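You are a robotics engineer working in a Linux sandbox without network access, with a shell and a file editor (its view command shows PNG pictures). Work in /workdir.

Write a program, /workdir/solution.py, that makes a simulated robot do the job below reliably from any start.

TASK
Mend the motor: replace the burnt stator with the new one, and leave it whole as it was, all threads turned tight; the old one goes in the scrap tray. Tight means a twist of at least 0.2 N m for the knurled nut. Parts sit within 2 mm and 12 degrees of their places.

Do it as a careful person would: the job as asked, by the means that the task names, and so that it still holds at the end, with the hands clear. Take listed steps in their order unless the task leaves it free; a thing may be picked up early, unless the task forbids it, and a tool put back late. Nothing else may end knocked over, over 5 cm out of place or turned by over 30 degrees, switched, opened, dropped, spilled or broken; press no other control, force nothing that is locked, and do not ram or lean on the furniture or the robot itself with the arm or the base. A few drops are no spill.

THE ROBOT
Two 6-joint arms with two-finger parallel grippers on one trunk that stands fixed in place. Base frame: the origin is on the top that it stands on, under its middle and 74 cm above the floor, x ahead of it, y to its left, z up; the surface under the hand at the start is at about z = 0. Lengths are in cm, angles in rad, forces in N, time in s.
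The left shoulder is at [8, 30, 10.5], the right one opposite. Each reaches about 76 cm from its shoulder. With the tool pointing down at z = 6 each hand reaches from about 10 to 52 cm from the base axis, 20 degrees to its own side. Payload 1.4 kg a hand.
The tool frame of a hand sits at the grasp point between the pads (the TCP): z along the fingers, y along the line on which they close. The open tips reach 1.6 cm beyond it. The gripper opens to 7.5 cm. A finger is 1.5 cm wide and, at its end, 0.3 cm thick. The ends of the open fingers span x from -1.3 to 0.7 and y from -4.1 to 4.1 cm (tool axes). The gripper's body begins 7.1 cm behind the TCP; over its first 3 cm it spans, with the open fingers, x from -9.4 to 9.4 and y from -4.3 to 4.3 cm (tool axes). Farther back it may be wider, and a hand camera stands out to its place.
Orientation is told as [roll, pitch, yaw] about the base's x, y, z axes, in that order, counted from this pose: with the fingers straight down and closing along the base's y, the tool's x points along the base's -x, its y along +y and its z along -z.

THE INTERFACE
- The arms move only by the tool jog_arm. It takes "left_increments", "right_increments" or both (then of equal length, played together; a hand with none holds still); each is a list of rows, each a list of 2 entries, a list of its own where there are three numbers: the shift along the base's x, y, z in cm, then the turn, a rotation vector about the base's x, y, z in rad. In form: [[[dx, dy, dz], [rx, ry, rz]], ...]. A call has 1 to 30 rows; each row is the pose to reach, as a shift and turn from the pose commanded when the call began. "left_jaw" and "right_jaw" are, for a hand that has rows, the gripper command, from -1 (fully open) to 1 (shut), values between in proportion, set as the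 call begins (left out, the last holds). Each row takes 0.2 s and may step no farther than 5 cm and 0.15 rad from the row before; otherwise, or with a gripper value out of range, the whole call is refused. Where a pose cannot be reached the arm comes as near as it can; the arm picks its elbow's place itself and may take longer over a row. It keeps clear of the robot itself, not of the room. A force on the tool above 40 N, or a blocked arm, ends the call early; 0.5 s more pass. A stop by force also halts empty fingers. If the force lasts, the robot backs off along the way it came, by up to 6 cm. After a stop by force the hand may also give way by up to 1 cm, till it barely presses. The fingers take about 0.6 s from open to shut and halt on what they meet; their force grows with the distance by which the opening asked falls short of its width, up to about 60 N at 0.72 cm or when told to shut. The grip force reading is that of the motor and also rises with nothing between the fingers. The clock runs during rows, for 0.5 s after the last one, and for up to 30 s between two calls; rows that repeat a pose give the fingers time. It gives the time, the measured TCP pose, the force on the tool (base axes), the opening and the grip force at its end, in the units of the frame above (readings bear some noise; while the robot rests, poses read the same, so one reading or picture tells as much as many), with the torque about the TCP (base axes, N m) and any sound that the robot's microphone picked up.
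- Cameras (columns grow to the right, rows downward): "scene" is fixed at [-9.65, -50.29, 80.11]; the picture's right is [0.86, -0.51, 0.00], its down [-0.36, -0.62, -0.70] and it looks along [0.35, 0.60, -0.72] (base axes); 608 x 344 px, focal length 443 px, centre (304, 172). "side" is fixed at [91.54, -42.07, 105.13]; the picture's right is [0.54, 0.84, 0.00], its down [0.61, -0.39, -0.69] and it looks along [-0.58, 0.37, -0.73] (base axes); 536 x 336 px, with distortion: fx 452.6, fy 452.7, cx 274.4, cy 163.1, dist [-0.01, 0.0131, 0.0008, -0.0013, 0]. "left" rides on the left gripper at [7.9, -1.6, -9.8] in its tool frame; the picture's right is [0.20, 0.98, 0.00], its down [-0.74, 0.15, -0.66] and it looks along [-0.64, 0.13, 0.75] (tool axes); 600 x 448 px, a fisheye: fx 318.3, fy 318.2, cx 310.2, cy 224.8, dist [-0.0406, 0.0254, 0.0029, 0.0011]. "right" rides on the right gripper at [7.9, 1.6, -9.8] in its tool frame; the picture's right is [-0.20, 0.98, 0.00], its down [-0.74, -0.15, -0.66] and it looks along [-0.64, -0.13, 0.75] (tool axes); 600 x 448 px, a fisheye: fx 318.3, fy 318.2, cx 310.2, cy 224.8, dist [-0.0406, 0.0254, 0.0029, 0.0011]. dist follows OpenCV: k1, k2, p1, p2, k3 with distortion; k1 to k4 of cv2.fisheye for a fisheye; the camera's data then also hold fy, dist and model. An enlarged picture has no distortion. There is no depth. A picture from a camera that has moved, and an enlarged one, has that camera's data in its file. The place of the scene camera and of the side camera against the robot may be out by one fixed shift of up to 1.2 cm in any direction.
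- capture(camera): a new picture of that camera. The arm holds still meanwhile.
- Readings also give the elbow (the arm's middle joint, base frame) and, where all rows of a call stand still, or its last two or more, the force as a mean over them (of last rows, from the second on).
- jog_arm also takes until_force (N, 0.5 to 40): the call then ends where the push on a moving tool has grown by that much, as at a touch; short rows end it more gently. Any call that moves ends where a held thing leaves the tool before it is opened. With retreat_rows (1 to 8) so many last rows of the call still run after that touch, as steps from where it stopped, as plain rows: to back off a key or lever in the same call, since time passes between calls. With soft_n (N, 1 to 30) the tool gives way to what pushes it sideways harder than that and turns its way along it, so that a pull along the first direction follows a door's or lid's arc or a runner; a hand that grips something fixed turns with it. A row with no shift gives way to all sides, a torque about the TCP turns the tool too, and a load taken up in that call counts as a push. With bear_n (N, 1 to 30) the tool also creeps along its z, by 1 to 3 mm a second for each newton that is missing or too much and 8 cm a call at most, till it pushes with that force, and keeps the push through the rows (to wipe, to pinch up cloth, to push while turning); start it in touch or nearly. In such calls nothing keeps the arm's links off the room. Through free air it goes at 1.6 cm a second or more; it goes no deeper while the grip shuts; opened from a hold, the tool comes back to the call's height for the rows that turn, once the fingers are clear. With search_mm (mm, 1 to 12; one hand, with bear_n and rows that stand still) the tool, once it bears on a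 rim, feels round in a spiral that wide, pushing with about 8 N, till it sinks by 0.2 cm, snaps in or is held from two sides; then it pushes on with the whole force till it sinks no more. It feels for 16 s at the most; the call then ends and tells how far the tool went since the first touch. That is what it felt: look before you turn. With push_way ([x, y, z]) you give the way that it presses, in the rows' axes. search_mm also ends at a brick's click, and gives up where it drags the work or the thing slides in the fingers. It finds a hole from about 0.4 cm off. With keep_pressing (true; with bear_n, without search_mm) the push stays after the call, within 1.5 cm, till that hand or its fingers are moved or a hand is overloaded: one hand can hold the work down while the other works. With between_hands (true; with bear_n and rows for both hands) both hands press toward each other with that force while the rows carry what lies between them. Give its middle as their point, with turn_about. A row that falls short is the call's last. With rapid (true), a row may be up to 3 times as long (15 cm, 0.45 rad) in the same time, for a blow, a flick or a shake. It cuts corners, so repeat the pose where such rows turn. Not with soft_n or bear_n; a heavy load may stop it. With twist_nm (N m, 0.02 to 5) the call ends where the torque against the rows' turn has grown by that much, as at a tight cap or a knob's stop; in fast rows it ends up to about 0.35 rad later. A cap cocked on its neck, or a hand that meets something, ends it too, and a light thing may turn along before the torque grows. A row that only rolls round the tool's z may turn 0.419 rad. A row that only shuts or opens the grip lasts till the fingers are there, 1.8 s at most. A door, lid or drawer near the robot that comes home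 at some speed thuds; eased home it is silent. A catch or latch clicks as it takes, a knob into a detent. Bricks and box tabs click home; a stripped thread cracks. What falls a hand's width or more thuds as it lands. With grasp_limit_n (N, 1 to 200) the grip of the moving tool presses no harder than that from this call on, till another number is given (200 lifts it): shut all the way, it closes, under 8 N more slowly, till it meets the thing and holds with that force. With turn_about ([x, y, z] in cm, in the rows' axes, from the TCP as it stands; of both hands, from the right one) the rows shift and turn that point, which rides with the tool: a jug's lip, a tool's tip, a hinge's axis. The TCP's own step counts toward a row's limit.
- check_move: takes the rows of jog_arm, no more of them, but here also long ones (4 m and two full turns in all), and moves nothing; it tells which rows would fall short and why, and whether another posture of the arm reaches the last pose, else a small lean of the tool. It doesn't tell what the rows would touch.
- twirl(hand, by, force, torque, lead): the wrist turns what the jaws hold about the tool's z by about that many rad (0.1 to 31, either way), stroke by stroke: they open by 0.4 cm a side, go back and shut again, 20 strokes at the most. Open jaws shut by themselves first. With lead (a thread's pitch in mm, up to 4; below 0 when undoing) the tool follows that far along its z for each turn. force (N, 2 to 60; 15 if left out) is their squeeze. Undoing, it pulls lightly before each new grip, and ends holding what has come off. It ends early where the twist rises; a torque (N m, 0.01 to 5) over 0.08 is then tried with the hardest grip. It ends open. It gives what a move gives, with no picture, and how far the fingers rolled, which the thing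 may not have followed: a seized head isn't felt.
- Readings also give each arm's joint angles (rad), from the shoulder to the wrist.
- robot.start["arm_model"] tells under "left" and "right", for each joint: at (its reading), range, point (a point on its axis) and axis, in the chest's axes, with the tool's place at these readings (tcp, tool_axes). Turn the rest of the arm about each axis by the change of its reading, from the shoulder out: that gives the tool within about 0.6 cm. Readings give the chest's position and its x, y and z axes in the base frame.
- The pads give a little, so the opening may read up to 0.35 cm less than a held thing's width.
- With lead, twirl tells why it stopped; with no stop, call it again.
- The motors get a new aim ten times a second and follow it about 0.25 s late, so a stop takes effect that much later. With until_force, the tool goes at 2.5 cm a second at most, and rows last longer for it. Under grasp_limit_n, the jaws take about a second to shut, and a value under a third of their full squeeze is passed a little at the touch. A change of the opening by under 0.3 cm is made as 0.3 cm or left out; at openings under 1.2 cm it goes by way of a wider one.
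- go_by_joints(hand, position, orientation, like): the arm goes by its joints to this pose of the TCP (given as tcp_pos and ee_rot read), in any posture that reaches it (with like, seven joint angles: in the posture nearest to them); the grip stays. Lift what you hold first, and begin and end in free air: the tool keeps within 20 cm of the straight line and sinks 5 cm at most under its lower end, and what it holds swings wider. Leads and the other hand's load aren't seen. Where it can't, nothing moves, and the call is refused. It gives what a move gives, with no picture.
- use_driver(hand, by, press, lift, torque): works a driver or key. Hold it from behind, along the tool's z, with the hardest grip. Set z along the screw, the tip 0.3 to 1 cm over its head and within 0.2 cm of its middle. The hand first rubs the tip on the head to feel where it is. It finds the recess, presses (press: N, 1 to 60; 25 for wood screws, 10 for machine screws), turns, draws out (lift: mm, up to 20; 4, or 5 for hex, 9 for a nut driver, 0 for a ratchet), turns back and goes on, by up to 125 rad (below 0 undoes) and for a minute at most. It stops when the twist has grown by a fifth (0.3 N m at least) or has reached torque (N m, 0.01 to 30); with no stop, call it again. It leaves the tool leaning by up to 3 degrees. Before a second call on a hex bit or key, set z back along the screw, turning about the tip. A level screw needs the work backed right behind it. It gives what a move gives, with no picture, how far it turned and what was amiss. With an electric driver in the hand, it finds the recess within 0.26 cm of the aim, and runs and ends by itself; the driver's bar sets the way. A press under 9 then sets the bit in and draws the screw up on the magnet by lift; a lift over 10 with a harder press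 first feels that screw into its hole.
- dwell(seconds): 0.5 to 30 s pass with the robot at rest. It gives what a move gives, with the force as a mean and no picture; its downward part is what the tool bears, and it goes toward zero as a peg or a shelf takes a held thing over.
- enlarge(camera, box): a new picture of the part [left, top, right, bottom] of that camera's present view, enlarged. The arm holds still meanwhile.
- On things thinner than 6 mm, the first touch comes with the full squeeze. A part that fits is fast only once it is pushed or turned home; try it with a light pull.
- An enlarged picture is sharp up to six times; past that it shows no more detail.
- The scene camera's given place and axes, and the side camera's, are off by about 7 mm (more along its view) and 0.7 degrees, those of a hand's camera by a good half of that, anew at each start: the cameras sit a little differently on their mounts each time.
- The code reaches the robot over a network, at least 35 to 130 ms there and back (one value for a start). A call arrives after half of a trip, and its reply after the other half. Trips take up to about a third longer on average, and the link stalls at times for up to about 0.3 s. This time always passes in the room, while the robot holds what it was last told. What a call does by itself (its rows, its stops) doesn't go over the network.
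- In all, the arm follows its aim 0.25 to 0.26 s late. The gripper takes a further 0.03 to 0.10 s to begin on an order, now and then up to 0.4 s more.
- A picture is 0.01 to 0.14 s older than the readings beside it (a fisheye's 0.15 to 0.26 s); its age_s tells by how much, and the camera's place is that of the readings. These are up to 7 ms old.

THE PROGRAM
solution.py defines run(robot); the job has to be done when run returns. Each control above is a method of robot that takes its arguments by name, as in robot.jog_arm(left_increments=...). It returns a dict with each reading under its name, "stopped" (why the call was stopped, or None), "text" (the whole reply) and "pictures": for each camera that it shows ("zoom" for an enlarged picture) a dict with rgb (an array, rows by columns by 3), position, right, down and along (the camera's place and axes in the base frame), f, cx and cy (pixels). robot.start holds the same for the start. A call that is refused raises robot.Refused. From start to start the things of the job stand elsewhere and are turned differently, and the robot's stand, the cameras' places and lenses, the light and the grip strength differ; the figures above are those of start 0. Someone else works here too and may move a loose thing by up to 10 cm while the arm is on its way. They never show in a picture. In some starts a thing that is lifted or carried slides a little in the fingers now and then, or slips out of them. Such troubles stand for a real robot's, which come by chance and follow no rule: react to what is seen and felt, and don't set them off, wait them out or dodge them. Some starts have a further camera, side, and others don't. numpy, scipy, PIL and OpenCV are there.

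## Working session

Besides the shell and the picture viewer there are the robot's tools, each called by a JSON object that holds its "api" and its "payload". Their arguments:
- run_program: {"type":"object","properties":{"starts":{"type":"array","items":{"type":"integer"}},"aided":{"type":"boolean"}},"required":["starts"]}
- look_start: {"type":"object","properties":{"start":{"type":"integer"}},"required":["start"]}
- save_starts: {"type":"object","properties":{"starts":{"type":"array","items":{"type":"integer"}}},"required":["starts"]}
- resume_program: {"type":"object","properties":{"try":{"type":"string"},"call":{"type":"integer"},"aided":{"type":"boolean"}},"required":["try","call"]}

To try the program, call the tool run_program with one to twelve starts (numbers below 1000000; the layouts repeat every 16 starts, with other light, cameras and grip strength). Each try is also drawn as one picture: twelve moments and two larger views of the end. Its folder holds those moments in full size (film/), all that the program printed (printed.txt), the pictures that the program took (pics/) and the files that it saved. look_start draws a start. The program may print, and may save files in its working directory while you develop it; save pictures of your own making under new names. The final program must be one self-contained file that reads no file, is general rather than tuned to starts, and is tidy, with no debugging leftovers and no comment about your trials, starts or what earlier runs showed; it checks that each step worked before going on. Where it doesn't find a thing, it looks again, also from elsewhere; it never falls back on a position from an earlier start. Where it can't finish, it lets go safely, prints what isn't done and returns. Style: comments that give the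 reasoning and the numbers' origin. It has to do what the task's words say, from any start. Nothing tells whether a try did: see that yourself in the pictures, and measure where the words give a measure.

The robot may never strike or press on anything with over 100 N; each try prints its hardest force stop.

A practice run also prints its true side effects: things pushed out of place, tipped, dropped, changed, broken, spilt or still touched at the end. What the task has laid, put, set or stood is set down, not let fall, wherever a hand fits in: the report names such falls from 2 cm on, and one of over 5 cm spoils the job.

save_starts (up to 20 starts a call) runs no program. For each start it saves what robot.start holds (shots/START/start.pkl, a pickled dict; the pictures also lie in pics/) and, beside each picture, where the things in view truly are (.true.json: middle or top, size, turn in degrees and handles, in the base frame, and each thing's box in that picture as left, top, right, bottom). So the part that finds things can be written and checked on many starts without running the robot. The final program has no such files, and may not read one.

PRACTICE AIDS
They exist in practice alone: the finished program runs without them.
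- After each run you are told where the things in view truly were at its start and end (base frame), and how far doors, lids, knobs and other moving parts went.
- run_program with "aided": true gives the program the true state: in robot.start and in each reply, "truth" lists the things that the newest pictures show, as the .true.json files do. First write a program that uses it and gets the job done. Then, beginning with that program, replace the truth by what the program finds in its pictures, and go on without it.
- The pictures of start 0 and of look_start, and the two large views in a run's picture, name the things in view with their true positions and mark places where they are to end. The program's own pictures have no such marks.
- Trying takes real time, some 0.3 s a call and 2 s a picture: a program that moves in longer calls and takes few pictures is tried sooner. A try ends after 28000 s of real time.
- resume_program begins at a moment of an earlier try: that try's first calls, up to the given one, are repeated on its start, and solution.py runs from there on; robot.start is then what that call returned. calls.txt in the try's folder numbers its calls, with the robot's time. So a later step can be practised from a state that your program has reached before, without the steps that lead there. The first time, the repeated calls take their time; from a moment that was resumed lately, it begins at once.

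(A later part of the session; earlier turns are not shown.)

```bash
cd /workdir/dev; cat src/25_models.py src/27_bench.py
```

```text
# ---- What the things look like. All sizes (cm) were measured on enlarged pictures. ----

TIP = 10.0  # height of the shaft's tip
PLATE = np.array([5.5, 6.5, 1.2])  # half length, half width and height of the motor's plate
TRAY = np.array([6.5, 5.5, 2.2])  # the same of the scrap tray
FLOOR = 0.4  # height of the tray's floor
FINGER = 1.6  # the fingertips lie this far beyond the TCP


def plate_outline(eye):
    """The blue plate's four screws and those sides whose silhouette is their chamfer."""
    edges = [Edge(arc(0.425, 1.3, 12, centre=(4.6 * i, 5.6 * j)), "b", 1) for i in (-1, 1) for j in (-1, 1)]
    for k in range(4):
        n, half = spin(k * np.pi / 2)[:, 0], PLATE[k % 2]
        along = np.cross(UP, n) * (PLATE[1 - k % 2] - 0.5)
        out, z = max([(half - 0.15, 1.2), (half, 1.05), (half, 0.15)],
                     key=lambda corner: (corner[0] - eye @ n) / (eye[2] - corner[1]))
        if z > 1:
            edges.append(Edge(line(n * out - along + UP * z, n * out + along + UP * z, 24), "blue", -1))
    return [e.without(behind(e.X, eye, 3.0, 1.2, 8.4) | behind(e.X, eye, 1.5, 1.2, 10.6)) for e in edges]


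def motor_outline(eye):
    """The whole motor: the plate, the nut's far rim and the inner rim of the bell's top."""
    near = heading(eye)
    return plate_outline(eye) + [Edge(arc(1.36, 10.5, 16, near + np.pi, 1.4)),
                                 Edge(arc(2.18, 8.3, 16, near, 1.2), "light", 1)]


def finger_outline(opening, eye):
    """Outer edge and rounded end of both fingers, in the tool's frame."""
    edges = []
    for s in (-1, 1):
        a, b = (0.60, s * (opening / 2 + 0.562), 0.07), (0.585, s * (opening / 2 + 0.367), 1.22)
        edges.append(Edge(line(b, a) if s < 0 else line(a, b), "light", 1))
        centre = np.array([0.50, s * (opening / 2 + 0.176), 1.445])
        ray = unit(centre - eye)
        side = unit(np.array([0, 1.0, 0]) - ray * ray[1])
        tip = np.cross(side, ray)
        tip *= np.sign(tip[2])
        t = s * np.linspace(-0.2, 0.9, 8)[:, None]
        edges.append(Edge((centre + 0.16 * (np.cos(t) * tip + np.sin(t) * side), np.sin(t) * tip - np.cos(t) * side),
                          "light", 1))
    return edges


def finger_points(opening, side):
    """Points round one finger, in the tool's frame: a wedge that hangs from a long bar."""
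    backs = {0: -0.7, 1.2: -1.8, 2.5: -2.9, 4: -4.2, 5.5: -5.5, 6.5: -9.4, 8.5: -9.4}  # by height over the tip
    return np.array([(x, side * (opening / 2 + y), FINGER - h) for h, back in backs.items()
                     for x in np.linspace(0.8, back, 4) for y in (0, min(0.4 + 0.3 * h, 2.6))])


@lru_cache(None)
def hand_points(opening):
    """Points round both fingers and the gripper's body."""
    body = [(x, y, z) for x in np.linspace(-9.4, 9.4, 9) for y in np.linspace(-4.3, 4.3, 5) for z in (-7.1, -10.1)]
    return np.vstack([finger_points(opening, -1), finger_points(opening, 1), body])


class Part:
    """A round part. Its frame lies in the middle of its underside, z along the hole."""

    twelfths = range(12)  # the ways round that it can be gripped

    def __init__(self, name, radius, height, seat, grip, arcs, face, colour, gates=(TIP,)):
        self.name, self.radius, self.height = name, radius, height
        self.seat = seat  # height of its underside in the whole motor
        self.grip = grip  # height of the fingertips over its underside
        self.arcs = arcs  # edges: radius, height, middle (0 = towards the eye) and half span
        self.face = face  # inner and outer radius of its plainest ring, seen from above
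        self.colour = colour  # a radius on its top, and a test for the tint there
        self.gates = gates  # heights of its underside at which a hole has to find a peg
        self.drum = (radius - 0.02, 0.03, height - 0.03)  # radius and ends of its side
        self.place = None  # where it was last seen or left
        self.home = None  # where it belongs

    def body(self):
        """Points round both rims."""
        return np.vstack([arc(self.radius, z, 12)[0] for z in (0, self.height)])

    def outline(self, eye):
        near = heading(eye)
        return [Edge(arc(r, z, int(8 + 8 * half), near + mid, half)) for r, z, mid, half in self.arcs]

    def agreement(self, view, outline, T):
        """How well the picture bears out a pose. Glare and blur shift edges by 0.2 mm, so it is
        judged at 50 pixels per cm."""
        coarse = view.shrunk(50 * T.p[2] / view.f[0])
        return fit(coarse, outline, T, lambda P: T.to(P) / 0.02, (2,))[1] * self.coloured(view, T)

    def tint_at(self, view, T, radius):
        return np.median(tint(view.colours(T(arc(radius, self.height - 0.1)[0])[None]))[0], axis=0)

    def coloured(self, view, T):
        radius, test = self.colour
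        return test(*self.tint_at(view, T, radius))

    def unhidden(self, outline, shaft):
        """An outline less what the shaft hides, whose tip is so far over the part's underside."""
        if shaft < self.height:
            return outline
        return lambda eye: [e.without(behind(e.X, eye, 0.43, self.height, shaft)) for e in outline(eye)]

    def turn(self, view, T, shaft):
        """By how much it is turned against this pose; a plain ring does not show that."""
        return 0.0

    def topness(self, view, T):
        """How much the end that is the top in this pose looks like it."""
        return 0.0

    def find(self, view, guesses, spread, sigma, scales=(1.0,), shaft=0.0):
        """Pose in the camera's frame, and how well the outline agrees."""
        outline = self.unhidden(self.outline, shaft)
        T, _ = match(view, outline, guesses, spread, sigma, scales, fine=True)
        T = T @ Pose(spin(-(guesses[0].inv @ T).yaw))
        return T @ Pose(spin(self.turn(view, T, shaft))), self.agreement(view, outline, T)


class Bell(Part):
    """A can with six spokes. Its x axis points between two of them."""

    def __init__(self):
        arcs = [(2.855, 4.3, 0, 1.4), (2.855, 4.3, np.pi, 1.2), (2.18, 4.3, 0, 1.4), (2.18, 4.3, np.pi, 1.2),
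                (2.905, 3.545, 0, 1.0), (2.905, 0.035, 0, 1.0), (1.2, 4.3, np.pi, 1.3), (0.75, 4.3, 0, np.pi)]
        # Its bearing meets the shaft's tip, and its can the stator, when its rim is at about 6.6.
        super().__init__("bell", 2.9, 4.3, 4.05, 0.7, arcs, (2.18, 2.87), (2.5, lambda red, blue: blue > 0.4),
                         (TIP, 6.6))

    def turn(self, view, T, shaft):
        X = arc(1.7, 4.1, 180)[0]
        purple = view.colours(T(X[None]))[0] @ CHANNELS["blue"]
        return np.angle(-purple @ np.exp(6j * np.arctan2(X[:, 1], X[:, 0]))) / 6

    def topness(self, view, T):
        """The can is black but for a purple band round its top."""
        return np.median(view.colours(T(arc(2.9, 3.95, 20, heading(T.inv.p), 0.8)[0][None]))[0] @ CHANNELS["blue"])


class Stator(Part):
    """Twelve pole shoes round a steel hub. Its x axis points to the keyway and the white dot."""

    def __init__(self, name, test):
        # The bore first passes the shaft's tip, then the tube whose top is at 6.45.
        super().__init__(name, 2.4, 2.2, 4.3, 0.45, [], (0.8, 1.17), (1.65, test), (TIP, 6.45))
        self.drum = (2.33, 0.17, 2.03)

    def outline(self, eye):
        return [Edge(arc(1.17, 2.2, 40), "light", -1), Edge(arc(0.8, 2.2, 30), "light", 1)]

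    def keyed_outline(self, eye):
        edges = [Edge(arc(1.17, 2.2, 40), "light", -1), Edge(arc(0.8, 2.2, 30, np.pi, 2.6), "light", 1),
                 Edge(arc(0.24, 2.19, 10, heading(eye) + np.pi, 1.8, (2.045, 0)), "light", -1)]
        for R in map(spin, np.arange(12) * np.pi / 6):
            if R[:, 0] @ unit(eye * [1, 1, 0]) > 0.5:
                edges += [Edge(line(R @ [2.33, -0.4, z], R @ [2.33, 0.4, z], 6)) for z in (0.245, 1.9)]
        return edges

    def coloured(self, view, T):
        """The windings' tint is taken against the steel hub's, which cancels any colour cast."""
        radius, test = self.colour
        return test(*self.tint_at(view, T, radius) - self.tint_at(view, T, 1.0))

    def whiteness(self, view, T):
        """At 180 places round the top: how white a patch of the dot's size is all over."""
        X = np.array([arc(2.045, 2.19, 180, np.pi, centre=c)[0] for c in arc(0.14, 0, 6)[0]])
        return np.sort(view.colours(T(X)).min(2), axis=0)[:3].mean(0)

    def turn(self, view, T, shaft):
        """The key's side is where the dot is and the hub, at the keyway, is dark. The shaft's tip
        is white too, so what lies behind it is left out."""
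        dot = self.whiteness(view, T)
        if shaft > self.height:
            dot *= ~behind(arc(2.045, 2.19, 180, np.pi)[0], T.inv.p, 0.55, self.height, shaft + 0.2)
        keyway = view.colours(T(arc(0.93, 2.2, 180, np.pi)[0][None]))[0].mean(1)
        return ((dot - 0.5 * keyway).argmax() + 0.5) * np.pi / 90

    def topness(self, view, T):
        """Only the top has the dot, which shows unless the face is seen edge on."""
        dot = self.whiteness(view, T)
        return (dot.max() - np.percentile(dot, 85) - 50) * (unit(T.inv.p - UP * self.height)[2] > 0.4)

    def find(self, view, guesses, spread, sigma, scales=(1.0,), shaft=0.0):
        first, _ = super().find(view, guesses, spread, sigma, scales, shaft)

        def prior(P):
            return np.r_[first.inv(P.p) / np.minimum(sigma[0], 0.3),
                         rotvec(first.R.T @ P.R) / [sigma[1], sigma[1], 0.1]]

        outline = self.unhidden(self.keyed_outline, shaft)
        T, _ = fit(view, outline, first, prior, (6, 4, 3, 2, 2))
        return T, self.agreement(view, outline, T)


class Fallen(Part):
    """A part that leans on something or lies on its side. It stands in as an upright part, which is
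    looked for and picked up like any other; its top has tipped towards this one's -x."""

    twelfths = (0, 6)  # the pads go on the axis that it has tipped about

    def __init__(self, part):
        super().__init__(part.name, part.radius, 2 * part.radius, None, part.radius, [], part.face, part.colour)
        self.part, self.tilt = part, None  # the true part, and its pose in this one's frame

    def outline(self, eye):
        """A plain cylinder, with the part's face on the end that shows."""
        part, near = self.part, heading(eye)
        r, *ends = part.drum
        side = np.arccos(min(r / np.hypot(*eye[:2]), 1))
        shown = int(eye[2] > part.height / 2)
        edges = [Edge(arc(r, ends[shown], 40)), Edge(arc(r, ends[1 - shown], 20, near, side))]
        edges += [Edge(line(*[spin(near + s * side) @ [r, 0, z] for z in ends], 10)) for s in (-1, 1)]
        if abs(unit(eye - UP * ends[shown])[2]) > 0.3:
            edges += [Edge(arc(radius, part.height * shown, 12)) for radius in part.face if radius < r - 0.3]
        return edges

    def resting(self, yaw, lean):
        """The part's pose when it is tipped like that, with its middle over the origin."""
        part, R = self.part, spin(yaw) @ rot([0, -lean, 0])
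        middle = part.radius * np.sin(lean) + part.height / 2 * abs(np.cos(lean))
        return Pose(R, UP * middle - R[:, 2] * part.height / 2)

    def find(self, view, guesses, spread, sigma, scales=(1.0,), shaft=0.0):
        part, ground = self.part, guesses[0]
        # Seen along its axis, its lean is easily mistaken; so one that has been found is kept to.
        tilts = [self.tilt] if self.tilt else [self.resting(2 * np.pi * k / n, lean) for lean, n in
                                               ((0.35, 8), (0.7, 12), (1.15, 16), (np.pi / 2, 24)) for k in range(n)]
        # The cylinder is true to about 4 % of its radius, which is made one pixel.
        coarse = view.shrunk(25 / part.radius * ground.p[2] / view.f[0])
        T, agreement = match(coarse, self.outline, [ground @ tilt for tilt in tilts], spread + 0.3 * part.radius,
                             (0.7, 0.02 if self.tilt else 0.3, 0.01), scales if self.tilt else [1])
        # Where both ends look alike, the top is the one that is higher or else faces the camera.
        T = max(T, T @ Pose(rot([np.pi, 0, 0]), UP * part.height),
                key=lambda P: part.topness(view, P) + 0.01 * P.R[:, 2] @ (ground.R[:, 2] - unit(P.p)))
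        seen = ground.inv @ T
        middle = self.resting(0, seen.lean)(UP * part.height / 2)
        yaw = heading(-seen.R[:, 2])
        stand = Pose(spin(yaw * (np.sin(seen.lean) * abs(yaw) > 0.1)), seen(UP * part.height / 2) - middle)
        # So plain an outline agrees with clutter more easily than the part's own does.
        self.tilt = stand.inv @ seen if agreement > 0.7 else None
        if self.tilt:
            self.height, self.grip = 2 * middle[2], middle[2] - (0.7 if self.lying() else 0.35)
        note("  fallen", agreement, np.degrees(seen.lean))  #D
        return ground @ stand, agreement - 0.1

    def lying(self):
        """Whether it would not fall back on its underside; the bell tips over at 0.85 rad."""
        return self.tilt.lean > 0.8


def ring(name, radius, height, seat, grip, hole, chamfer, test):
    """A plain ring; its outer edges are broken by 0.05."""
    arcs = [(radius - 0.05, height, 0, np.pi), (radius, height - 0.05, 0, 1.9), (radius, 0.04, 0, 1.1),
            (hole + chamfer, height, 0, np.pi), (hole, height - chamfer, 0, np.pi)]
    return Part(name, radius, height, seat, grip, arcs, (hole + chamfer / 2, radius - 0.03), (0.85, test))


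def make_parts():
    nut = ring("nut", 1.4, 1.3, 9.2, 0.25, 0.44, 0.1, lambda red, blue: max(abs(red), abs(blue)) < 0.35)
    collar = ring("collar", 1.302, 0.9, 8.3, 0.35, 0.426, 0.082, lambda red, blue: red > 0.6)
    spacer = ring("spacer", 1.053, 1.0, 6.5, 0.38, 0.426, 0.082, lambda red, blue: red < 0.6 and blue < 0)
    # Burnt windings read up to 0.25 in red, bright copper from 0.54 on.
    burnt = Stator("burnt stator", lambda red, blue: red < 0.4)
    new = Stator("new stator", lambda red, blue: red >= 0.4)
    return nut, collar, Bell(), spacer, burnt, new


# ---- The table from above ----

CELL = 0.2
GRID = np.stack(np.meshgrid(np.arange(0, 66, CELL), np.arange(-50, 66, CELL), [0.0], indexing="ij"), -1)[:, :, 0]


def overhead(view, z):
    """The picture as a map of the level z: what lies at that height shows in its true shape."""
    return view.colours(view.pose.inv(GRID + UP * z))


def offsets(radius):
    steps = np.arange(-int(radius / CELL), int(radius / CELL) + 1) * CELL
    return np.stack(np.meshgrid(steps, steps, indexing="ij"), -1)


def average(image, mask):
    return cv2.filter2D(image.astype(np.float32), -1, (mask / mask.sum()).astype(np.float32))


def peaks(score, least, gap):
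    """Cells that score best within gap, best first."""
    size = 2 * int(gap / CELL) + 1
    cells = np.argwhere((score > least) & (score == cv2.dilate(score, np.ones((size, size)))))
    return sorted(map(tuple, cells), key=lambda cell: -score[cell])


def rectangles(mask, half, z):
    """Scores and poses of rectangles with these half sides that are set along the inside of their
    rim and clear just outside it."""
    scores, yaws = [], np.arange(18) * np.pi / 18
    for yaw in yaws:
        out = (np.abs(offsets(np.hypot(*half) + 3) @ spin(yaw)[:2, :2]) - half).max(-1)
        inner, outer = (out < 0) & (out > -2.5), (out > 0) & (out < 2)
        kernel = inner / inner.sum() - outer / outer.sum()
        scores.append(cv2.filter2D(mask.astype(np.float32), -1, kernel.astype(np.float32)))
    best, way = np.max(scores, axis=0), np.argmax(scores, axis=0)
    return [(best[c], Pose(spin(yaws[way[c]]), GRID[c] + UP * z)) for c in peaks(best, 0.35, 6)]


def plate_blue(view, z):
    red, blue = np.moveaxis(tint(overhead(view, z)), -1, 0)
    return (blue > 0.15) & (red < 0)


def tray_red(view, z):
    red, blue = np.moveaxis(tint(overhead(view, z)), -1, 0)
    return (red > 0.5) & (blue > -0.25)


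def plates_in(view):
    return rectangles(plate_blue(view, PLATE[2]), PLATE[:2], 0)


def trays_in(view):
    return rectangles(tray_red(view, TRAY[2] - 0.5), TRAY[:2], 0)


def parts_in(view, part, z=0.0):
    """Scores and places of rings like the part's face, for a part that stands on the level z."""
    image = overhead(view, z + part.height)
    gx, gy = cv2.Sobel(image, -1, 0, 1, scale=1 / 8), cv2.Sobel(image, -1, 1, 0, scale=1 / 8)
    strength = (gx * gx + gy * gy).mean(2) + 15
    fields = (gx * gx - gy * gy).mean(2) / strength, (2 * gx * gy).mean(2) / strength
    xy = offsets(part.radius + 0.5)
    r, angle = np.linalg.norm(xy, axis=-1), np.arctan2(xy[..., 1], xy[..., 0])
    rims = []
    for radius in part.face:
        band = np.exp(-0.5 * ((r - radius) / 0.12) ** 2)
        rims.append(sum(cv2.filter2D(field, -1, (band * way / band.sum()).astype(np.float32))
                        for field, way in zip(fields, (np.cos(2 * angle), np.sin(2 * angle)))))
    score = np.minimum(*rims)
    found = [(score[c], Pose(None, GRID[c] + UP * z)) for c in peaks(score, 0.3, 2)]
    return [(s, place) for s, place in found if part.coloured(view, view.pose.inv @ place)]


def table_marks(view, z=0.0):
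    """Cells that show the table's own colour, cells that show something light without it, and
    cells that show another colour. The table is what fills most of the camera's near view."""
    image = cv2.medianBlur(overhead(view, z), 5)
    light, hue = image.mean(2), tint(image)
    near = (light > 45) & (apart(GRID, view.pose.p) < 28)
    table = np.median(hue[near], axis=0)
    share = hue @ table / (table @ table)  # 1 on the table; 0 on grey, and where it glares
    aside = np.linalg.norm(hue - share[..., None] * table, axis=-1)
    plain = (aside < 0.13) & (light > 25)
    white = plain & (share < 0.3) & (light > 1.25 * np.median(light[near]))
    return plain & (share > 0.35), white, (share < -0.8) | (aside > 0.3)


def distances(mask):
    """How far (cm) each cell is from the nearest one of the mask."""
    return cv2.distanceTransform((~mask).astype(np.uint8), cv2.DIST_L2, 5) * CELL


def lookup(chart, X):
    cell = np.clip(np.rint((X - GRID[0, 0])[..., :2] / CELL).astype(int), 0, np.array(chart.shape) - 1)
    return chart[cell[..., 0], cell[..., 1]]


class Bench:
    """What is known to stand on the table, and where it is bare."""

    def __init__(self, parts, bases):
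        self.parts, self.bases = parts, bases
        self.motor = self.tray = None
        self.bare = np.zeros(GRID.shape[:2], bool)
        self.white = self.bare.copy()

    def add(self, view):
        bare, white, _ = table_marks(view)
        self.bare |= bare
        self.white |= white
        # Specks on the table are under 1.5 cm wide.
        covered = cv2.morphologyEx((~self.bare).astype(np.uint8), cv2.MORPH_OPEN, np.ones((7, 7))) > 0
        self.free = distances(covered)
        # The leaflet is the largest white patch where no picture shows the table.
        _, labels, stats, _ = cv2.connectedComponentsWithStats((self.white & ~self.bare).astype(np.uint8))
        leaflet = np.zeros(labels.shape, np.uint8)
        if len(stats) > 1:
            patch = labels == stats[1:, cv2.CC_STAT_AREA].argmax() + 1
            cv2.fillConvexPoly(leaflet, cv2.convexHull(cv2.findNonZero(patch.astype(np.uint8))), 1)
        leaflet = (leaflet > 0) & covered
        self.from_leaflet = distances(leaflet) - distances(~leaflet)

    def on_motor(self, place):
        return apart(place.p, self.motor.p) < 0.8

    def level(self, p):
        """The height of what a part would stand on: the plate, the tray's floor or the table."""
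        for place, size, z in (self.motor, PLATE, PLATE[2]), (self.tray, TRAY, FLOOR):
            if place and (np.abs(place.inv(p)[:2]) < size[:2]).all():
                return z
        return 0.0

    def could_stand(self, place):
        """Whether a place is on what lies there, off the leaflet and not another part's."""
        return (abs(self.level(place.p) - place.p[2]) < 0.6 and lookup(self.from_leaflet, place.p) > 0
                and apart(place.p, self.motor.p) > 3.3
                and all(apart(place.p, part.place.p) > part.radius + 0.5
                        for part in self.parts if part.place and part.place is not place))

    def lumps(self, view, part, z):
        """Scores and places of blobs as wide as a part on the level z that are not table, plate or tray."""
        middle = z + 0.9 * part.radius
        ground = (table_marks(view, middle)[0] | plate_blue(view, middle) | (overhead(view, middle).max(2) == 0)
                  | tray_red(view, middle) & (apart(GRID, self.tray.p) < 11))
        r = np.linalg.norm(offsets(2.2 * part.radius), axis=-1) / part.radius
        score = average(~ground, r < 0.9) - average(~ground, (r > 1.5) & (r < 2.2))
        return [(score[c], Pose(None, GRID[c] + UP * z)) for c in peaks(score, 0.3, 2)]

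    def clearance(self, pose, opening, but=None, hold=None):
        """Room (cm) between a hand and everything except one part, which it may be holding."""
        X = pose(hand_points(round(opening, 1)))
        if hold:
            X = np.vstack([X, (pose @ hold)(but.body())])
        # Upright cylinders: the robot's pole, and its shoulders as wide as the arm keeps off them.
        posts = [((0, 0), 5, 99)] + [(base, 8, 16) for base in self.bases]
        straddling = apart(pose(UP * FINGER), self.motor.p) < 1.5
        posts += [(part.place.p, max(part.radius, 1.3), part.place.p[2] + part.height) for part in self.parts
                  if part is not but and part.place and not (straddling and self.on_motor(part.place))]
        if not straddling:
            # Flange and shaft; the shaft is taken as thick enough not to pass between the hand's points.
            posts += [(self.motor.p, 2.9, 3.9), (self.motor.p, 1.3, TIP)]
        room = [np.maximum(apart(X, p) - r, X[:, 2] - top).min() for p, r, top in posts]
        # The leaflet leans back by about 20 degrees.
        room.append((lookup(self.from_leaflet, X) + 0.3 * X[:, 2]).min())
        for place, size in (self.motor, PLATE), (self.tray, TRAY):
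            if place:
                out = (np.abs(place.inv(X)[:, :2]) - size[:2]).max(1)
                # Only the rim is in the way of a hand that reaches into the tray or onto the plate.
                room.append(np.maximum(np.maximum(out, -out - 0.3), X[:, 2] - size[2]).min())
        return min(room)

    def spots(self, part):
        """Places on a 2 cm grid with bare table for a part and the fingers round it."""
        X = GRID[::10, ::10].reshape(-1, 3)
        good = (lookup(self.free, X) > part.radius + 2.5) & (apart(X, self.motor.p) > 12)
        for other in self.parts:
            if other is not part and other.place:
                good &= apart(X, other.place.p) > part.radius + other.radius + 4
        if self.tray:
            good &= (np.abs(self.tray.inv(X)[:, :2]) - TRAY[:2]).max(1) > part.radius + 2.5
        return X[good]

    def cover(self, centre, radius):
        """Take note that something stands there."""
        self.free = np.minimum(self.free, np.maximum(apart(GRID, centre) - radius, 0))
```

```bash
cd /workdir/dev; cat src/30_hand.py src/40_look.py
```

```text
# ---- The arms ----

# All grips lean outward by 10 degrees or more: straight down, the arm is stretched over the motor.
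PITCHES = (0.17, 0.33, 0.5)
STEEP = 0.6  # at this lean, either way, the gripper's body comes down as low as the fingertips
TRAVEL = 12.4  # height of the fingertips on their way: 2.4 cm over the shaft, and within reach
WIDE = 7.5


class Trouble(Exception):
    """A step cannot be done."""


class Slipped(Trouble):
    """A part has left the fingers."""


class Missing(Trouble):
    """A part does not stand anywhere."""


def stance(tips, yaw, pitch=PITCHES[0]):
    """The tool's pose with its fingertips at a point."""
    R = spin(yaw) @ rot([0, -pitch, 0]) @ DOWN
    return Pose(R, tips - R[:, 2] * FINGER)


def at_height(pose, z):
    return pose.raised(z - pose(UP * FINGER)[2])


class Hand:
    """One arm. Poses given to it and read from it are true ones: the difference to the motors'
    readings is learnt from pictures of the motor's plate."""

    def __init__(self, robot, side):
        self.robot, self.side = robot, side
        model, chest = robot.start["arm_model"][side], np.array(robot.start["chest position"])
        real = [i for i, axis in enumerate(model["axis"]) if any(axis)]
        self.points, self.axes = np.array(model["point"])[real] + chest, unit(np.array(model["axis"])[real])
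        self.at, self.limits = np.array(model["at"])[real], np.array(model["range"])[real]
        self.home = Pose(np.array(model["tool_axes"]).T, model["tcp"] + chest)
        self.base = self.points[0] * [1, 1, 0]
        self.take(robot.start)
        self.lens = View(robot.start["pictures"][side])
        self.mount = self.told = self.lens.pose.inv @ self.read  # the tool in the camera's frame
        # Shift and turn from the read pose to the true one. Gravity bends the arm in its own
        # plane, so in axes that swing with that plane they stay the same within 2 mm and 0.5 deg.
        self.error = np.zeros(6)
        self.lag = np.zeros(3)  # how far the command has run ahead of the reading since the start
        self.part = self.grip = self.hold = None  # what it holds, how, and that part's pose in the tool's frame
        # The lens also tells where a part would show whole: clear of the open fingers and of the edge.
        self.lens.clear[:] = 1
        for finger in (-1, 1):
            self.lens.black_out(self.told(finger_points(WIDE, finger)))
        self.lens.clear = cv2.erode(self.lens.clear, np.ones((45, 45)), borderValue=0)

    def take(self, reply):
        self.reply = reply
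        self.read = Pose(Rotation.from_euler("xyz", reply[self.side + "_ee_rot"]).as_matrix() @ DOWN,
                         reply[self.side + "_tcp_pos"])
        self.opening = reply[self.side + "_opening"]

    def bearing(self, p):
        return heading(p - self.base)

    def polar(self, bearing, radius, z):
        return self.base + spin(bearing) @ [radius, 0, z]

    def plane(self, p):
        return np.kron(np.eye(2), spin(self.bearing(p)))

    def true(self, read):
        return read.moved(self.plane(read.p) @ self.error)

    @property
    def pose(self):
        return self.true(self.read)

    def as_read(self, pose):
        return pose.moved(-self.plane(pose.p) @ self.error)

    def learn(self, view, camera):
        """Take note that the camera truly had this pose when it took the picture."""
        self.error = self.plane(view.read.p).T @ view.read.to(camera @ self.mount)
        view.pose = camera

    def kinematics(self, q):
        """Tool pose and Jacobian at joint angles q."""
        chain, points, axes = Pose(), [], []
        for point, axis, turn in zip(self.points, self.axes, q - self.at):
            points.append(chain(point))
            axes.append(chain.R @ axis)
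            R = rot(axis * turn)
            chain = chain @ Pose(R, point - R @ point)
        tool = chain @ self.home
        return tool, np.vstack([np.cross(axes, tool.p - points).T, np.transpose(axes)])

    @lru_cache(None)
    def slack(self, radius, z, turn, pitch):
        """How far (rad) the joints stay from their ends, and the elbow from stretching, with the
        fingertips this far out and the tool turned by so much from there. Below 0: out of reach."""
        goal, q = self.as_read(stance(self.polar(0, radius, z), turn, pitch)), self.at.copy()
        scale = np.array([1, 1, 1, 20, 20, 20.0])
        for _ in range(30):
            tool, J = self.kinematics(q)
            miss, J = tool.to(goal) * scale, J * scale[:, None]
            if np.linalg.norm(miss) < 0.02:
                return min((q - self.limits[:, 0]).min(), (self.limits[:, 1] - q).min(), q[2] - 0.45)
            step = np.linalg.solve(J.T @ J + 0.5 * np.eye(6), J.T @ miss)
            q = q + step * min(1, 0.5 / np.abs(step).max())
        return -1.0

    def jog(self, rows, opening=None, **options):
        """Play rows of shift and turn; tells why they were stopped, if they were."""
        if opening is not None:
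            options[self.side + "_jaw"] = float(np.clip(1 - 2 * opening / WIDE, -1, 1))
        options[self.side + "_increments"] = [[list(map(float, row[:3])), list(map(float, row[3:]))] for row in rows]
        before = self.read.p
        self.take(self.robot.jog_arm(**options))
        if not self.reply["stopped"]:
            self.lag = self.lag + rows[-1][:3] - (self.read.p - before)
        jog_note(self, rows, options)  #D
        if self.part and self.opening < 2 * self.part.radius - 0.9:
            part, part.place = self.part, (self.pose @ self.hold).upright()
            self.part = self.hold = None
            raise Slipped(part.name + " slipped out of the fingers")
        return self.reply["stopped"]

    def shift(self, d, step=0.5):
        n = int(np.linalg.norm(d) / step) + 1
        return self.jog([np.r_[d, 0, 0, 0] * (i + 1) / n for i in range(n)])

    def follow(self, poses, start=None, step=3.0, turn=0.14, **options):
        """Pass through true poses. Rows count from the last command, so whatever the arm lags
        behind that is carried along, unless start says where the last command was aimed."""
        path = [self.as_read(start) if start else self.read]
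        for goal in map(self.as_read, poses):
            first, d = path[-1], path[-1].to(goal)
            n = int(max(np.linalg.norm(d[:3]) / step, np.linalg.norm(d[3:]) / turn)) + 1
            path += [first.moved(d * (i + 1) / n) for i in range(n)]
        for i in range(0, len(path) - 1, 30):
            if self.jog([path[i].to(p) for p in path[i + 1:i + 31]], **options):
                break
        return self.reply["stopped"]

    def settle(self, goal, within, tries=4):
        """Joint friction leaves the tool up to 3 mm short, so the rest is asked for again."""
        for _ in range(tries):
            miss = self.pose.to(goal)
            if np.linalg.norm(miss[:3]) < within and np.linalg.norm(miss[3:]) < within / 8:
                break
            self.follow([goal], step=1.5)
        return np.linalg.norm(goal.p - self.pose.p)

    def shut(self, part, force):
        """Close the fingers; tells whether they hold something as wide as the part."""
        self.jog([np.zeros(6)] * 2, 0, grasp_limit_n=force)
        return -0.45 < self.opening - 2 * part.radius < 0.25  # the pads give by up to 0.35

    def open(self, width, lift=0.0):
        """The arm trails by 0.25 s, so the fingers have let go before a lift sets in."""
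        self.part = self.hold = None
        self.jog([np.zeros(6), np.r_[UP * lift, 0, 0, 0]], min(width, WIDE))

    def twist(self):
        """The torque about the vertical, at rest."""
        self.take(self.robot.dwell(seconds=0.5))
        return self.reply[self.side + "_wrist_torque"][2]

    def picture(self, about=None, radius=0.0):
        """A picture of the hand's camera, enlarged round a ball if one is given."""
        camera = self.pose @ self.mount.inv
        if about is None:
            view = View(self.robot.capture(camera=self.side)["pictures"][self.side])
        else:
            centre = camera.inv(about)
            half = np.clip(self.lens.f[0] * radius / np.linalg.norm(centre), 45, 200)
            u, v = np.clip(self.lens.pix(centre), half, np.array([self.lens.w, self.lens.h]) - half)
            box = [int(u - half), int(v - half), int(u + half), int(v + half)]
            view = View(self.robot.enlarge(camera=self.side, box=box)["pictures"]["zoom"])
        # The picture tells the camera's place by the joints as they are now; they creep a little.
        view.read = view.pose @ self.told
        self.read, self.lag = view.read, self.lag - (view.read.p - self.read.p)
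        view.pose = self.pose @ self.mount.inv
        if about is None:
            for side in (-1, 1):
                view.black_out(self.mount(finger_points(self.opening, side)))
            if self.part:
                view.black_out((self.mount @ self.hold)(self.part.body()))
        return view

    def calibrate(self):
        """Find the fingers in the picture: the camera sits up to 9 mm from where it is said to."""
        view = self.picture(self.pose(UP * 0.8), 5.2)
        mount, agreement = match(view, lambda eye: finger_outline(self.opening, eye), [self.told], 1.3,
                                 (0.5, 0.006, 0.006), np.arange(0.91, 1.095, 0.01))
        note("mount", self.side, mount.inv.p - self.told.inv.p, agreement)  #D
        if agreement > 0.8:
            self.mount = mount
        return agreement > 0.8


# ---- Getting about, and finding things ----

class Station:
    """Two hands at a bench: moves them clear of everything and finds things with their cameras."""

    def __init__(self, robot):
        self.left, self.right = self.hands = Hand(robot, "left"), Hand(robot, "right")
        self.nut, self.collar, self.bell, self.spacer, self.burnt, self.new = parts = make_parts()
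        self.bench = Bench(parts, [hand.base for hand in self.hands])
        self.busy = None  # only one hand at a time leaves its first lookout

    def lookout(self, hand, index, turn=0.0, radius=22):
        """High poses round the arm's base, from its own side (0) to the middle of the table (3)."""
        bearing = (0.7 - 0.55 * index) * (1 if hand is self.left else -1)
        return stance(hand.polar(bearing, radius, 19.8 - 0.2 * radius), bearing + turn, 0.1 + 0.01 * (radius - 22))

    def rest(self):
        if self.busy:
            self.travel(self.busy, self.lookout(self.busy, 0))
        self.busy = None

    def height(self, hand, pose):
        """The fingertips' height for passing there. An empty hand stays above the shaft; a part is
        carried as low as is clear, just over the tray's rim or the bell, so that it cannot fall far."""
        part = hand.part
        if not part:
            return TRAVEL
        hang = pose(UP * FINGER)[2] - (pose @ hand.hold)(part.body())[:, 2].min()
        spare = max(1.2, 0.55 * part.height)  # it may slide in the fingers by half of its height
        if apart(pose(UP * FINGER), self.bench.motor.p) > 2:
            for z in hang + 3.7, hang + 5.8:
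                if self.bench.clearance(at_height(pose, z), hand.opening, part, hand.hold) > spare:
                    return z
        return max(TRAVEL, TIP + hang + spare)

    def rise(self, hand):
        """Straight up to the travelling height; slowly, as a held part may be on the shaft."""
        top = at_height(hand.pose, self.height(hand, hand.pose))
        for _ in range(8):
            if hand.pose.p[2] > top.p[2] - 0.35:
                return
            hand.follow([top], step=0.6 if hand.part else 1.5)
        if hand.pose.p[2] < top.p[2] - 1:
            raise Trouble("the %s hand does not come up" % hand.side)

    def route(self, hand, goal):
        """Poses a row apart that swing round the arm's base to the goal."""
        def polar(pose):
            tips = pose(UP * FINGER)
            return np.r_[hand.bearing(tips), apart(tips, hand.base), max(tips[2], TRAVEL),
                         wrap(pose.yaw - hand.bearing(tips)), rotvec(spin(-pose.yaw) @ pose.R @ DOWN)]

        def posed(v):
            R = spin(v[0] + v[3]) @ rot(v[4:]) @ DOWN
            return Pose(R, hand.polar(*v[:3]) - R[:, 2] * FINGER)

        def eased(v, radius=99):
            # Only an outward lean of the usual size is within reach all the way.
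            return np.r_[v[0], min(v[1], radius), v[2:5], np.clip(v[5], -PITCHES[-1], -0.1), v[6]]

        a, b = polar(hand.pose), eased(polar(goal))
        # The leaflet is all that stands this high: the arm draws in as far as it takes to pass it.
        for radius in (99, 34, 30, 26, 22):
            corners = [a, eased(a, radius), eased(b, radius), b]
            path = [posed(a)]
            for u, v in zip(corners, corners[1:]):
                d = np.abs(v - u)
                rows = int(np.ceil(max(np.hypot(d[0] * max(u[1], v[1]), d[1]) / 2.8, d[2] / 2.8,
                                       (d[0] + d[3] + d[4:].sum()) / 0.13)))
                path += map(posed, np.linspace(u, v, rows + 1)[1:])
            if not self.bench.motor:
                break
            room = [self.bench.clearance(pose, hand.opening, hand.part, hand.hold) for pose in path]
            if min(room) > min(1.5, room[0], room[-1]) - 0.2:
                break
        if not hand.part:
            return path
        # The arm follows a row or two late, so it is sent up that much early and down that much late.
        heights = [self.height(hand, pose) for pose in path]
        return [at_height(pose, max(heights[max(i - 2, 0):i + 3])) for i, pose in enumerate(path)]

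    def travel(self, hand, goal, opening=None):
        """Rise, and go to above the goal."""
        if self.busy is not hand:
            self.rest()
        self.busy = hand
        self.rise(hand)
        path = self.route(hand, goal)
        # Two more rows at the end let the arm come to rest, as a picture is 0.2 s older than its readings.
        stopped = hand.follow(path + 2 * path[-1:], opening=opening)
        if stopped or hand.settle(path[-1], 0.5, 3) > 1.5:
            raise Trouble("the %s hand does not get to where it should: %s" % (hand.side, stopped))

    def looking_round(self, hands, near):
        """Take the hands from lookout to lookout. Each is the one that shows most of the table that
        has not been seen well yet, above all near a point."""
        bench, X = self.bench, GRID[::15, ::15].reshape(-1, 3)
        X = X[(np.min([apart(X, hand.base) for hand in self.hands], axis=0) < 54) & (lookup(bench.from_leaflet, X) > 0)]
        doubt, posts = 0.02 + np.exp(-apart(X, near) / 7), []
        for hand, index, turn, radius in product(hands, range(4), (0, -1.125, 1.125), (22, 32)):
            pose = self.lookout(hand, index, turn, radius)
            if hand.slack(radius, 14, turn, PITCHES[0]) > 0.05 and bench.clearance(pose, WIDE) > 2:
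                camera = pose @ hand.mount.inv
                shown = hand.lens.colours(camera.inv(X)[None])[0, :, 0]
                shown *= ~behind(bench.motor.inv(X), bench.motor.inv(camera.p), 3.5, 0, 9)
                # Parts show well up to 30 cm away, and hardly at 50.
                posts.append((hand, pose, shown * np.clip((50 - np.linalg.norm(X - camera.p, axis=1)) / 20, 0, 1)))
        for _ in range(min(len(posts), 16)):
            gains = [doubt @ shown * (1.3 if hand is self.busy else 1) for hand, _, shown in posts]
            hand, pose, shown = posts.pop(np.argmax(gains))
            self.travel(hand, pose, WIDE)
            yield hand
            doubt *= 1 - 0.8 * shown

    def survey(self, hand, indices):
        views = []
        for index in indices:
            self.travel(hand, self.lookout(hand, index), WIDE)
            if hand.mount is hand.told:
                hand.calibrate()
            views.append(hand.picture())
        if hand.mount is hand.told:
            raise Trouble("the %s camera does not show its fingers" % hand.side)
        return views

    def chart(self, hand, views):
        for view in views:
            view.pose = hand.true(view.read) @ hand.mount.inv
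            self.bench.add(view)

    def motor_in(self, views):
        """Place the motor where the left arm's readings have it, and learn that arm's error."""
        hand, sightings = self.left, []
        turns = [quarter + d for quarter in (0, np.pi / 2) for d in np.arange(-0.12, 0.121, 0.04)]
        for view in views:
            view.pose = view.read @ hand.mount.inv
            for score, place in [c for c in plates_in(view) if apart(c[1].p, hand.base) < 46][:2]:
                T, agreement = match(view, motor_outline, [view.pose.inv @ place @ Pose(spin(t)) for t in turns],
                                     2.0, (3, 0.15, 0.15), about_one(0.06, 0.03))
                note("motor?", place.p, score, agreement)  #D
                if agreement > 0.65:
                    sightings.append((score + agreement, view, T))
        if not sightings:
            return False
        sightings.sort(key=lambda s: -s[0])
        first = sightings[0][1].pose @ sightings[0][2]
        # The plate looks the same turned by half; its x axis is taken to point away from the robot.
        away = first.yaw + np.pi * (np.cos(first.yaw - heading(first.p)) < 0)
        pairs = []
        for _, view, T in sightings:
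            seen = view.pose @ T
            if apart(seen.p, first.p) < 5 and abs(np.sin(seen.yaw - away)) < 0.15:
                pairs.append((view, (T @ Pose(spin(np.pi * (np.cos(seen.yaw - away) < 0)))).inv @ hand.mount))
        # The readings' places (good to 0.25 cm) and yaws (0.04 rad) both tell how the plate is turned.
        read = np.array([view.read.p for view, _ in pairs]) @ [1, 1j, 0]
        seen = np.array([tool.p for _, tool in pairs]) @ [1, 1j, 0]
        yaw = np.angle(np.vdot(seen - seen.mean(), read - read.mean()) / 0.25 ** 2
                       + sum(np.exp(1j * (view.read.yaw - tool.yaw)) for view, tool in pairs) / 0.04 ** 2)
        middle = read.mean() - np.exp(1j * yaw) * seen.mean()
        self.bench.motor = Pose(spin(yaw), [middle.real, middle.imag, 0])
        hand.learn(pairs[0][0], self.bench.motor @ pairs[0][1] @ hand.mount.inv)
        note("motor", self.bench.motor.p, np.degrees(yaw), hand.error[:3], np.degrees(hand.error[3:]))  #D
        return True

    def sight(self, hand, first=False):
        """Learn the arm's present error from the motor's plate; good to about 0.3 mm from above it."""
        motor = self.bench.motor
        view = hand.picture(motor(UP * 3), 15) if apart(hand.pose.p, motor.p) > 16 else hand.picture()
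        searches = [(0.8, [0], [1], (0.5, 0.02, 0.02)),
                    (2.0, [-0.03, 0, 0.03], about_one(0.04, 0.02), (1, 0.04, 0.04))]
        if first:
            searches = [(6.0, np.arange(-0.12, 0.121, 0.04), about_one(0.1, 0.025), (3, 0.12, 0.12))]
        for spread, turns, scales, sigma in searches:
            T, agreement = match(view, motor_outline if first else plate_outline,
                                 [view.pose.inv @ motor @ Pose(spin(t)) for t in turns], spread, sigma, scales)
            before = hand.pose  #D
            if agreement > 0.65:
                hand.learn(view, motor @ T.inv)
            note("  sight", agreement, before.to(hand.pose)[:3], np.degrees(before.to(hand.pose)[3:]))  #D
            if agreement > 0.65:
                return True
        return False

    def look(self, hand, part, spread):
        """Measure a part that stands within spread (cm) of its place; on the shaft, only its height is open."""
        place = part.place
        view = hand.picture(place(UP * part.height / 2), 1.4 * part.radius + spread + 0.3)
        if self.bench.on_motor(place):
            heights = np.arange(max(part.seat, place.p[2] - spread), max(part.seat, place.p[2]) + spread, 0.15)
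            guesses = [view.pose.inv @ Pose(place.R, self.bench.motor(UP * z)) for z in heights]
            T, agreement = part.find(view, guesses, 0.3, (np.array([0.07, 0.07, 0.5]), 0.02, 0.2),
                                     shaft=TIP - place.p[2])
        else:
            guess = view.pose.inv @ place.raised(self.bench.level(place.p) - place.p[2])
            T, agreement = part.find(view, [guess], spread, (np.array([spread, spread, 0.4]), 0.02, 0.2),
                                     about_one(0.5 * spread / np.linalg.norm(guess.p), 0.02))
        seen = view.pose @ T
        note("  look", part.name, agreement, seen.p, np.degrees([seen.yaw, seen.lean]), truth(part))  #D
        if agreement > 0.6 and seen.lean < 0.12:
            part.place = seen.upright()
            return True
        return False

    def spot(self, hand, part, last):
        """Search the hand's present view for a part; those nearest to its last place count a little more."""
        part.place, view = None, hand.picture()
        search = self.bench.lumps if isinstance(part, Fallen) else parts_in
        found = [(score - 0.005 * apart(place.p, last.p), place)
                 for z in (0, PLATE[2]) for score, place in search(view, part, z)
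                 if self.bench.could_stand(place) and np.linalg.norm(place.p - view.pose.p) < 50]
        for _, place in sorted(found, key=lambda c: -c[0])[:4]:
            part.place = Pose(last.R, place.p)
            if self.look(hand, part, 1.2) and self.bench.could_stand(part.place):
                return True
            part.place = None
        return False

    def look_on_shaft(self, part, R):
        """Look from up to three sides whether a part is on the shaft, at its seat or above."""
        hand, motor = self.left, self.bench.motor
        for turn in (0, 0.7, -0.7):
            self.travel(hand, stance(motor.p, hand.bearing(motor.p) + turn), WIDE)
            self.sight(hand)
            for z in np.arange(part.seat, TIP, 2.4):
                part.place = Pose(R, motor(UP * z))
                if self.look(hand, part, 1.3):
                    return True
        part.place = None
        return False

    def seek(self, part):
        """Find a part whose place is not known, or which is not there any more."""
        motor = self.bench.motor
        last, part.place = part.place or motor, None
        note("SEEK", part.name, last.p)  #D
        self.rise(self.busy)
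        if self.spot(self.busy, part, last):
            return
        if part.seat and last is not motor and apart(last.p, motor.p) < 2 and self.look_on_shaft(part, last.R):
            return
        if not any(self.spot(hand, part, last) for hand in self.looking_round(self.hands, last.p)):
            part.place = last
            raise Missing("the %s is not to be found" % part.name)

    def find_tray(self, hands, views=()):
        """Take the best view of the tray: of these, or of new ones until one shows all of it."""
        found = [candidate for view in views for candidate in trays_in(view)]
        lookouts = self.looking_round(hands, self.bench.tray.p if self.bench.tray else np.array([30, 0]))
        for count in range(12):
            score, place = max(found, key=lambda c: c[0], default=(0, None))
            note("tray", score, place and place.p, truth("scrap tray"))  #D
            if score > max(0.8 - 0.05 * count, 0.55):
                self.bench.tray = place
                return
            found += trays_in(next(lookouts, self.busy).picture())
        raise Trouble("the scrap tray is not to be found")

    def get_bearings(self):
        """Find the motor, both arms' errors, the bare table, the new stator and the tray."""
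        for hand in self.hands:
            # The hands begin beside the motor's top: first up, then back to the robot.
            hand.follow([hand.pose.moved(np.array([-1, 0, 3, 0, 0, 0])), self.lookout(hand, 0)], opening=WIDE)
        views = self.survey(self.left, range(4))
        if not self.motor_in(views):
            views += self.survey(self.left, (3.5, 2.5, 1.5, 0.5))
            if not self.motor_in(views):
                raise Trouble("the motor is not to be found")
        self.chart(self.left, views)
        motor = self.bench.motor
        for part in self.bench.parts:
            part.home = motor @ Pose(spin(np.pi), UP * part.seat)
            part.place = None if part is self.new else part.home
        views = self.survey(self.right, range(4))
        for index in (3, 2, 3.5, 1):
            post = self.lookout(self.right, index)
            turn = np.clip(wrap(heading(motor.p - post.p) - post.yaw), -1.3, 1.3)
            self.travel(self.right, self.lookout(self.right, index, turn))
            if self.sight(self.right, first=True):
                break
        else:
            raise Trouble("the right hand does not see the motor")
        self.chart(self.right, views)
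        self.find_tray(self.hands, views)
        self.seek(self.new)
```

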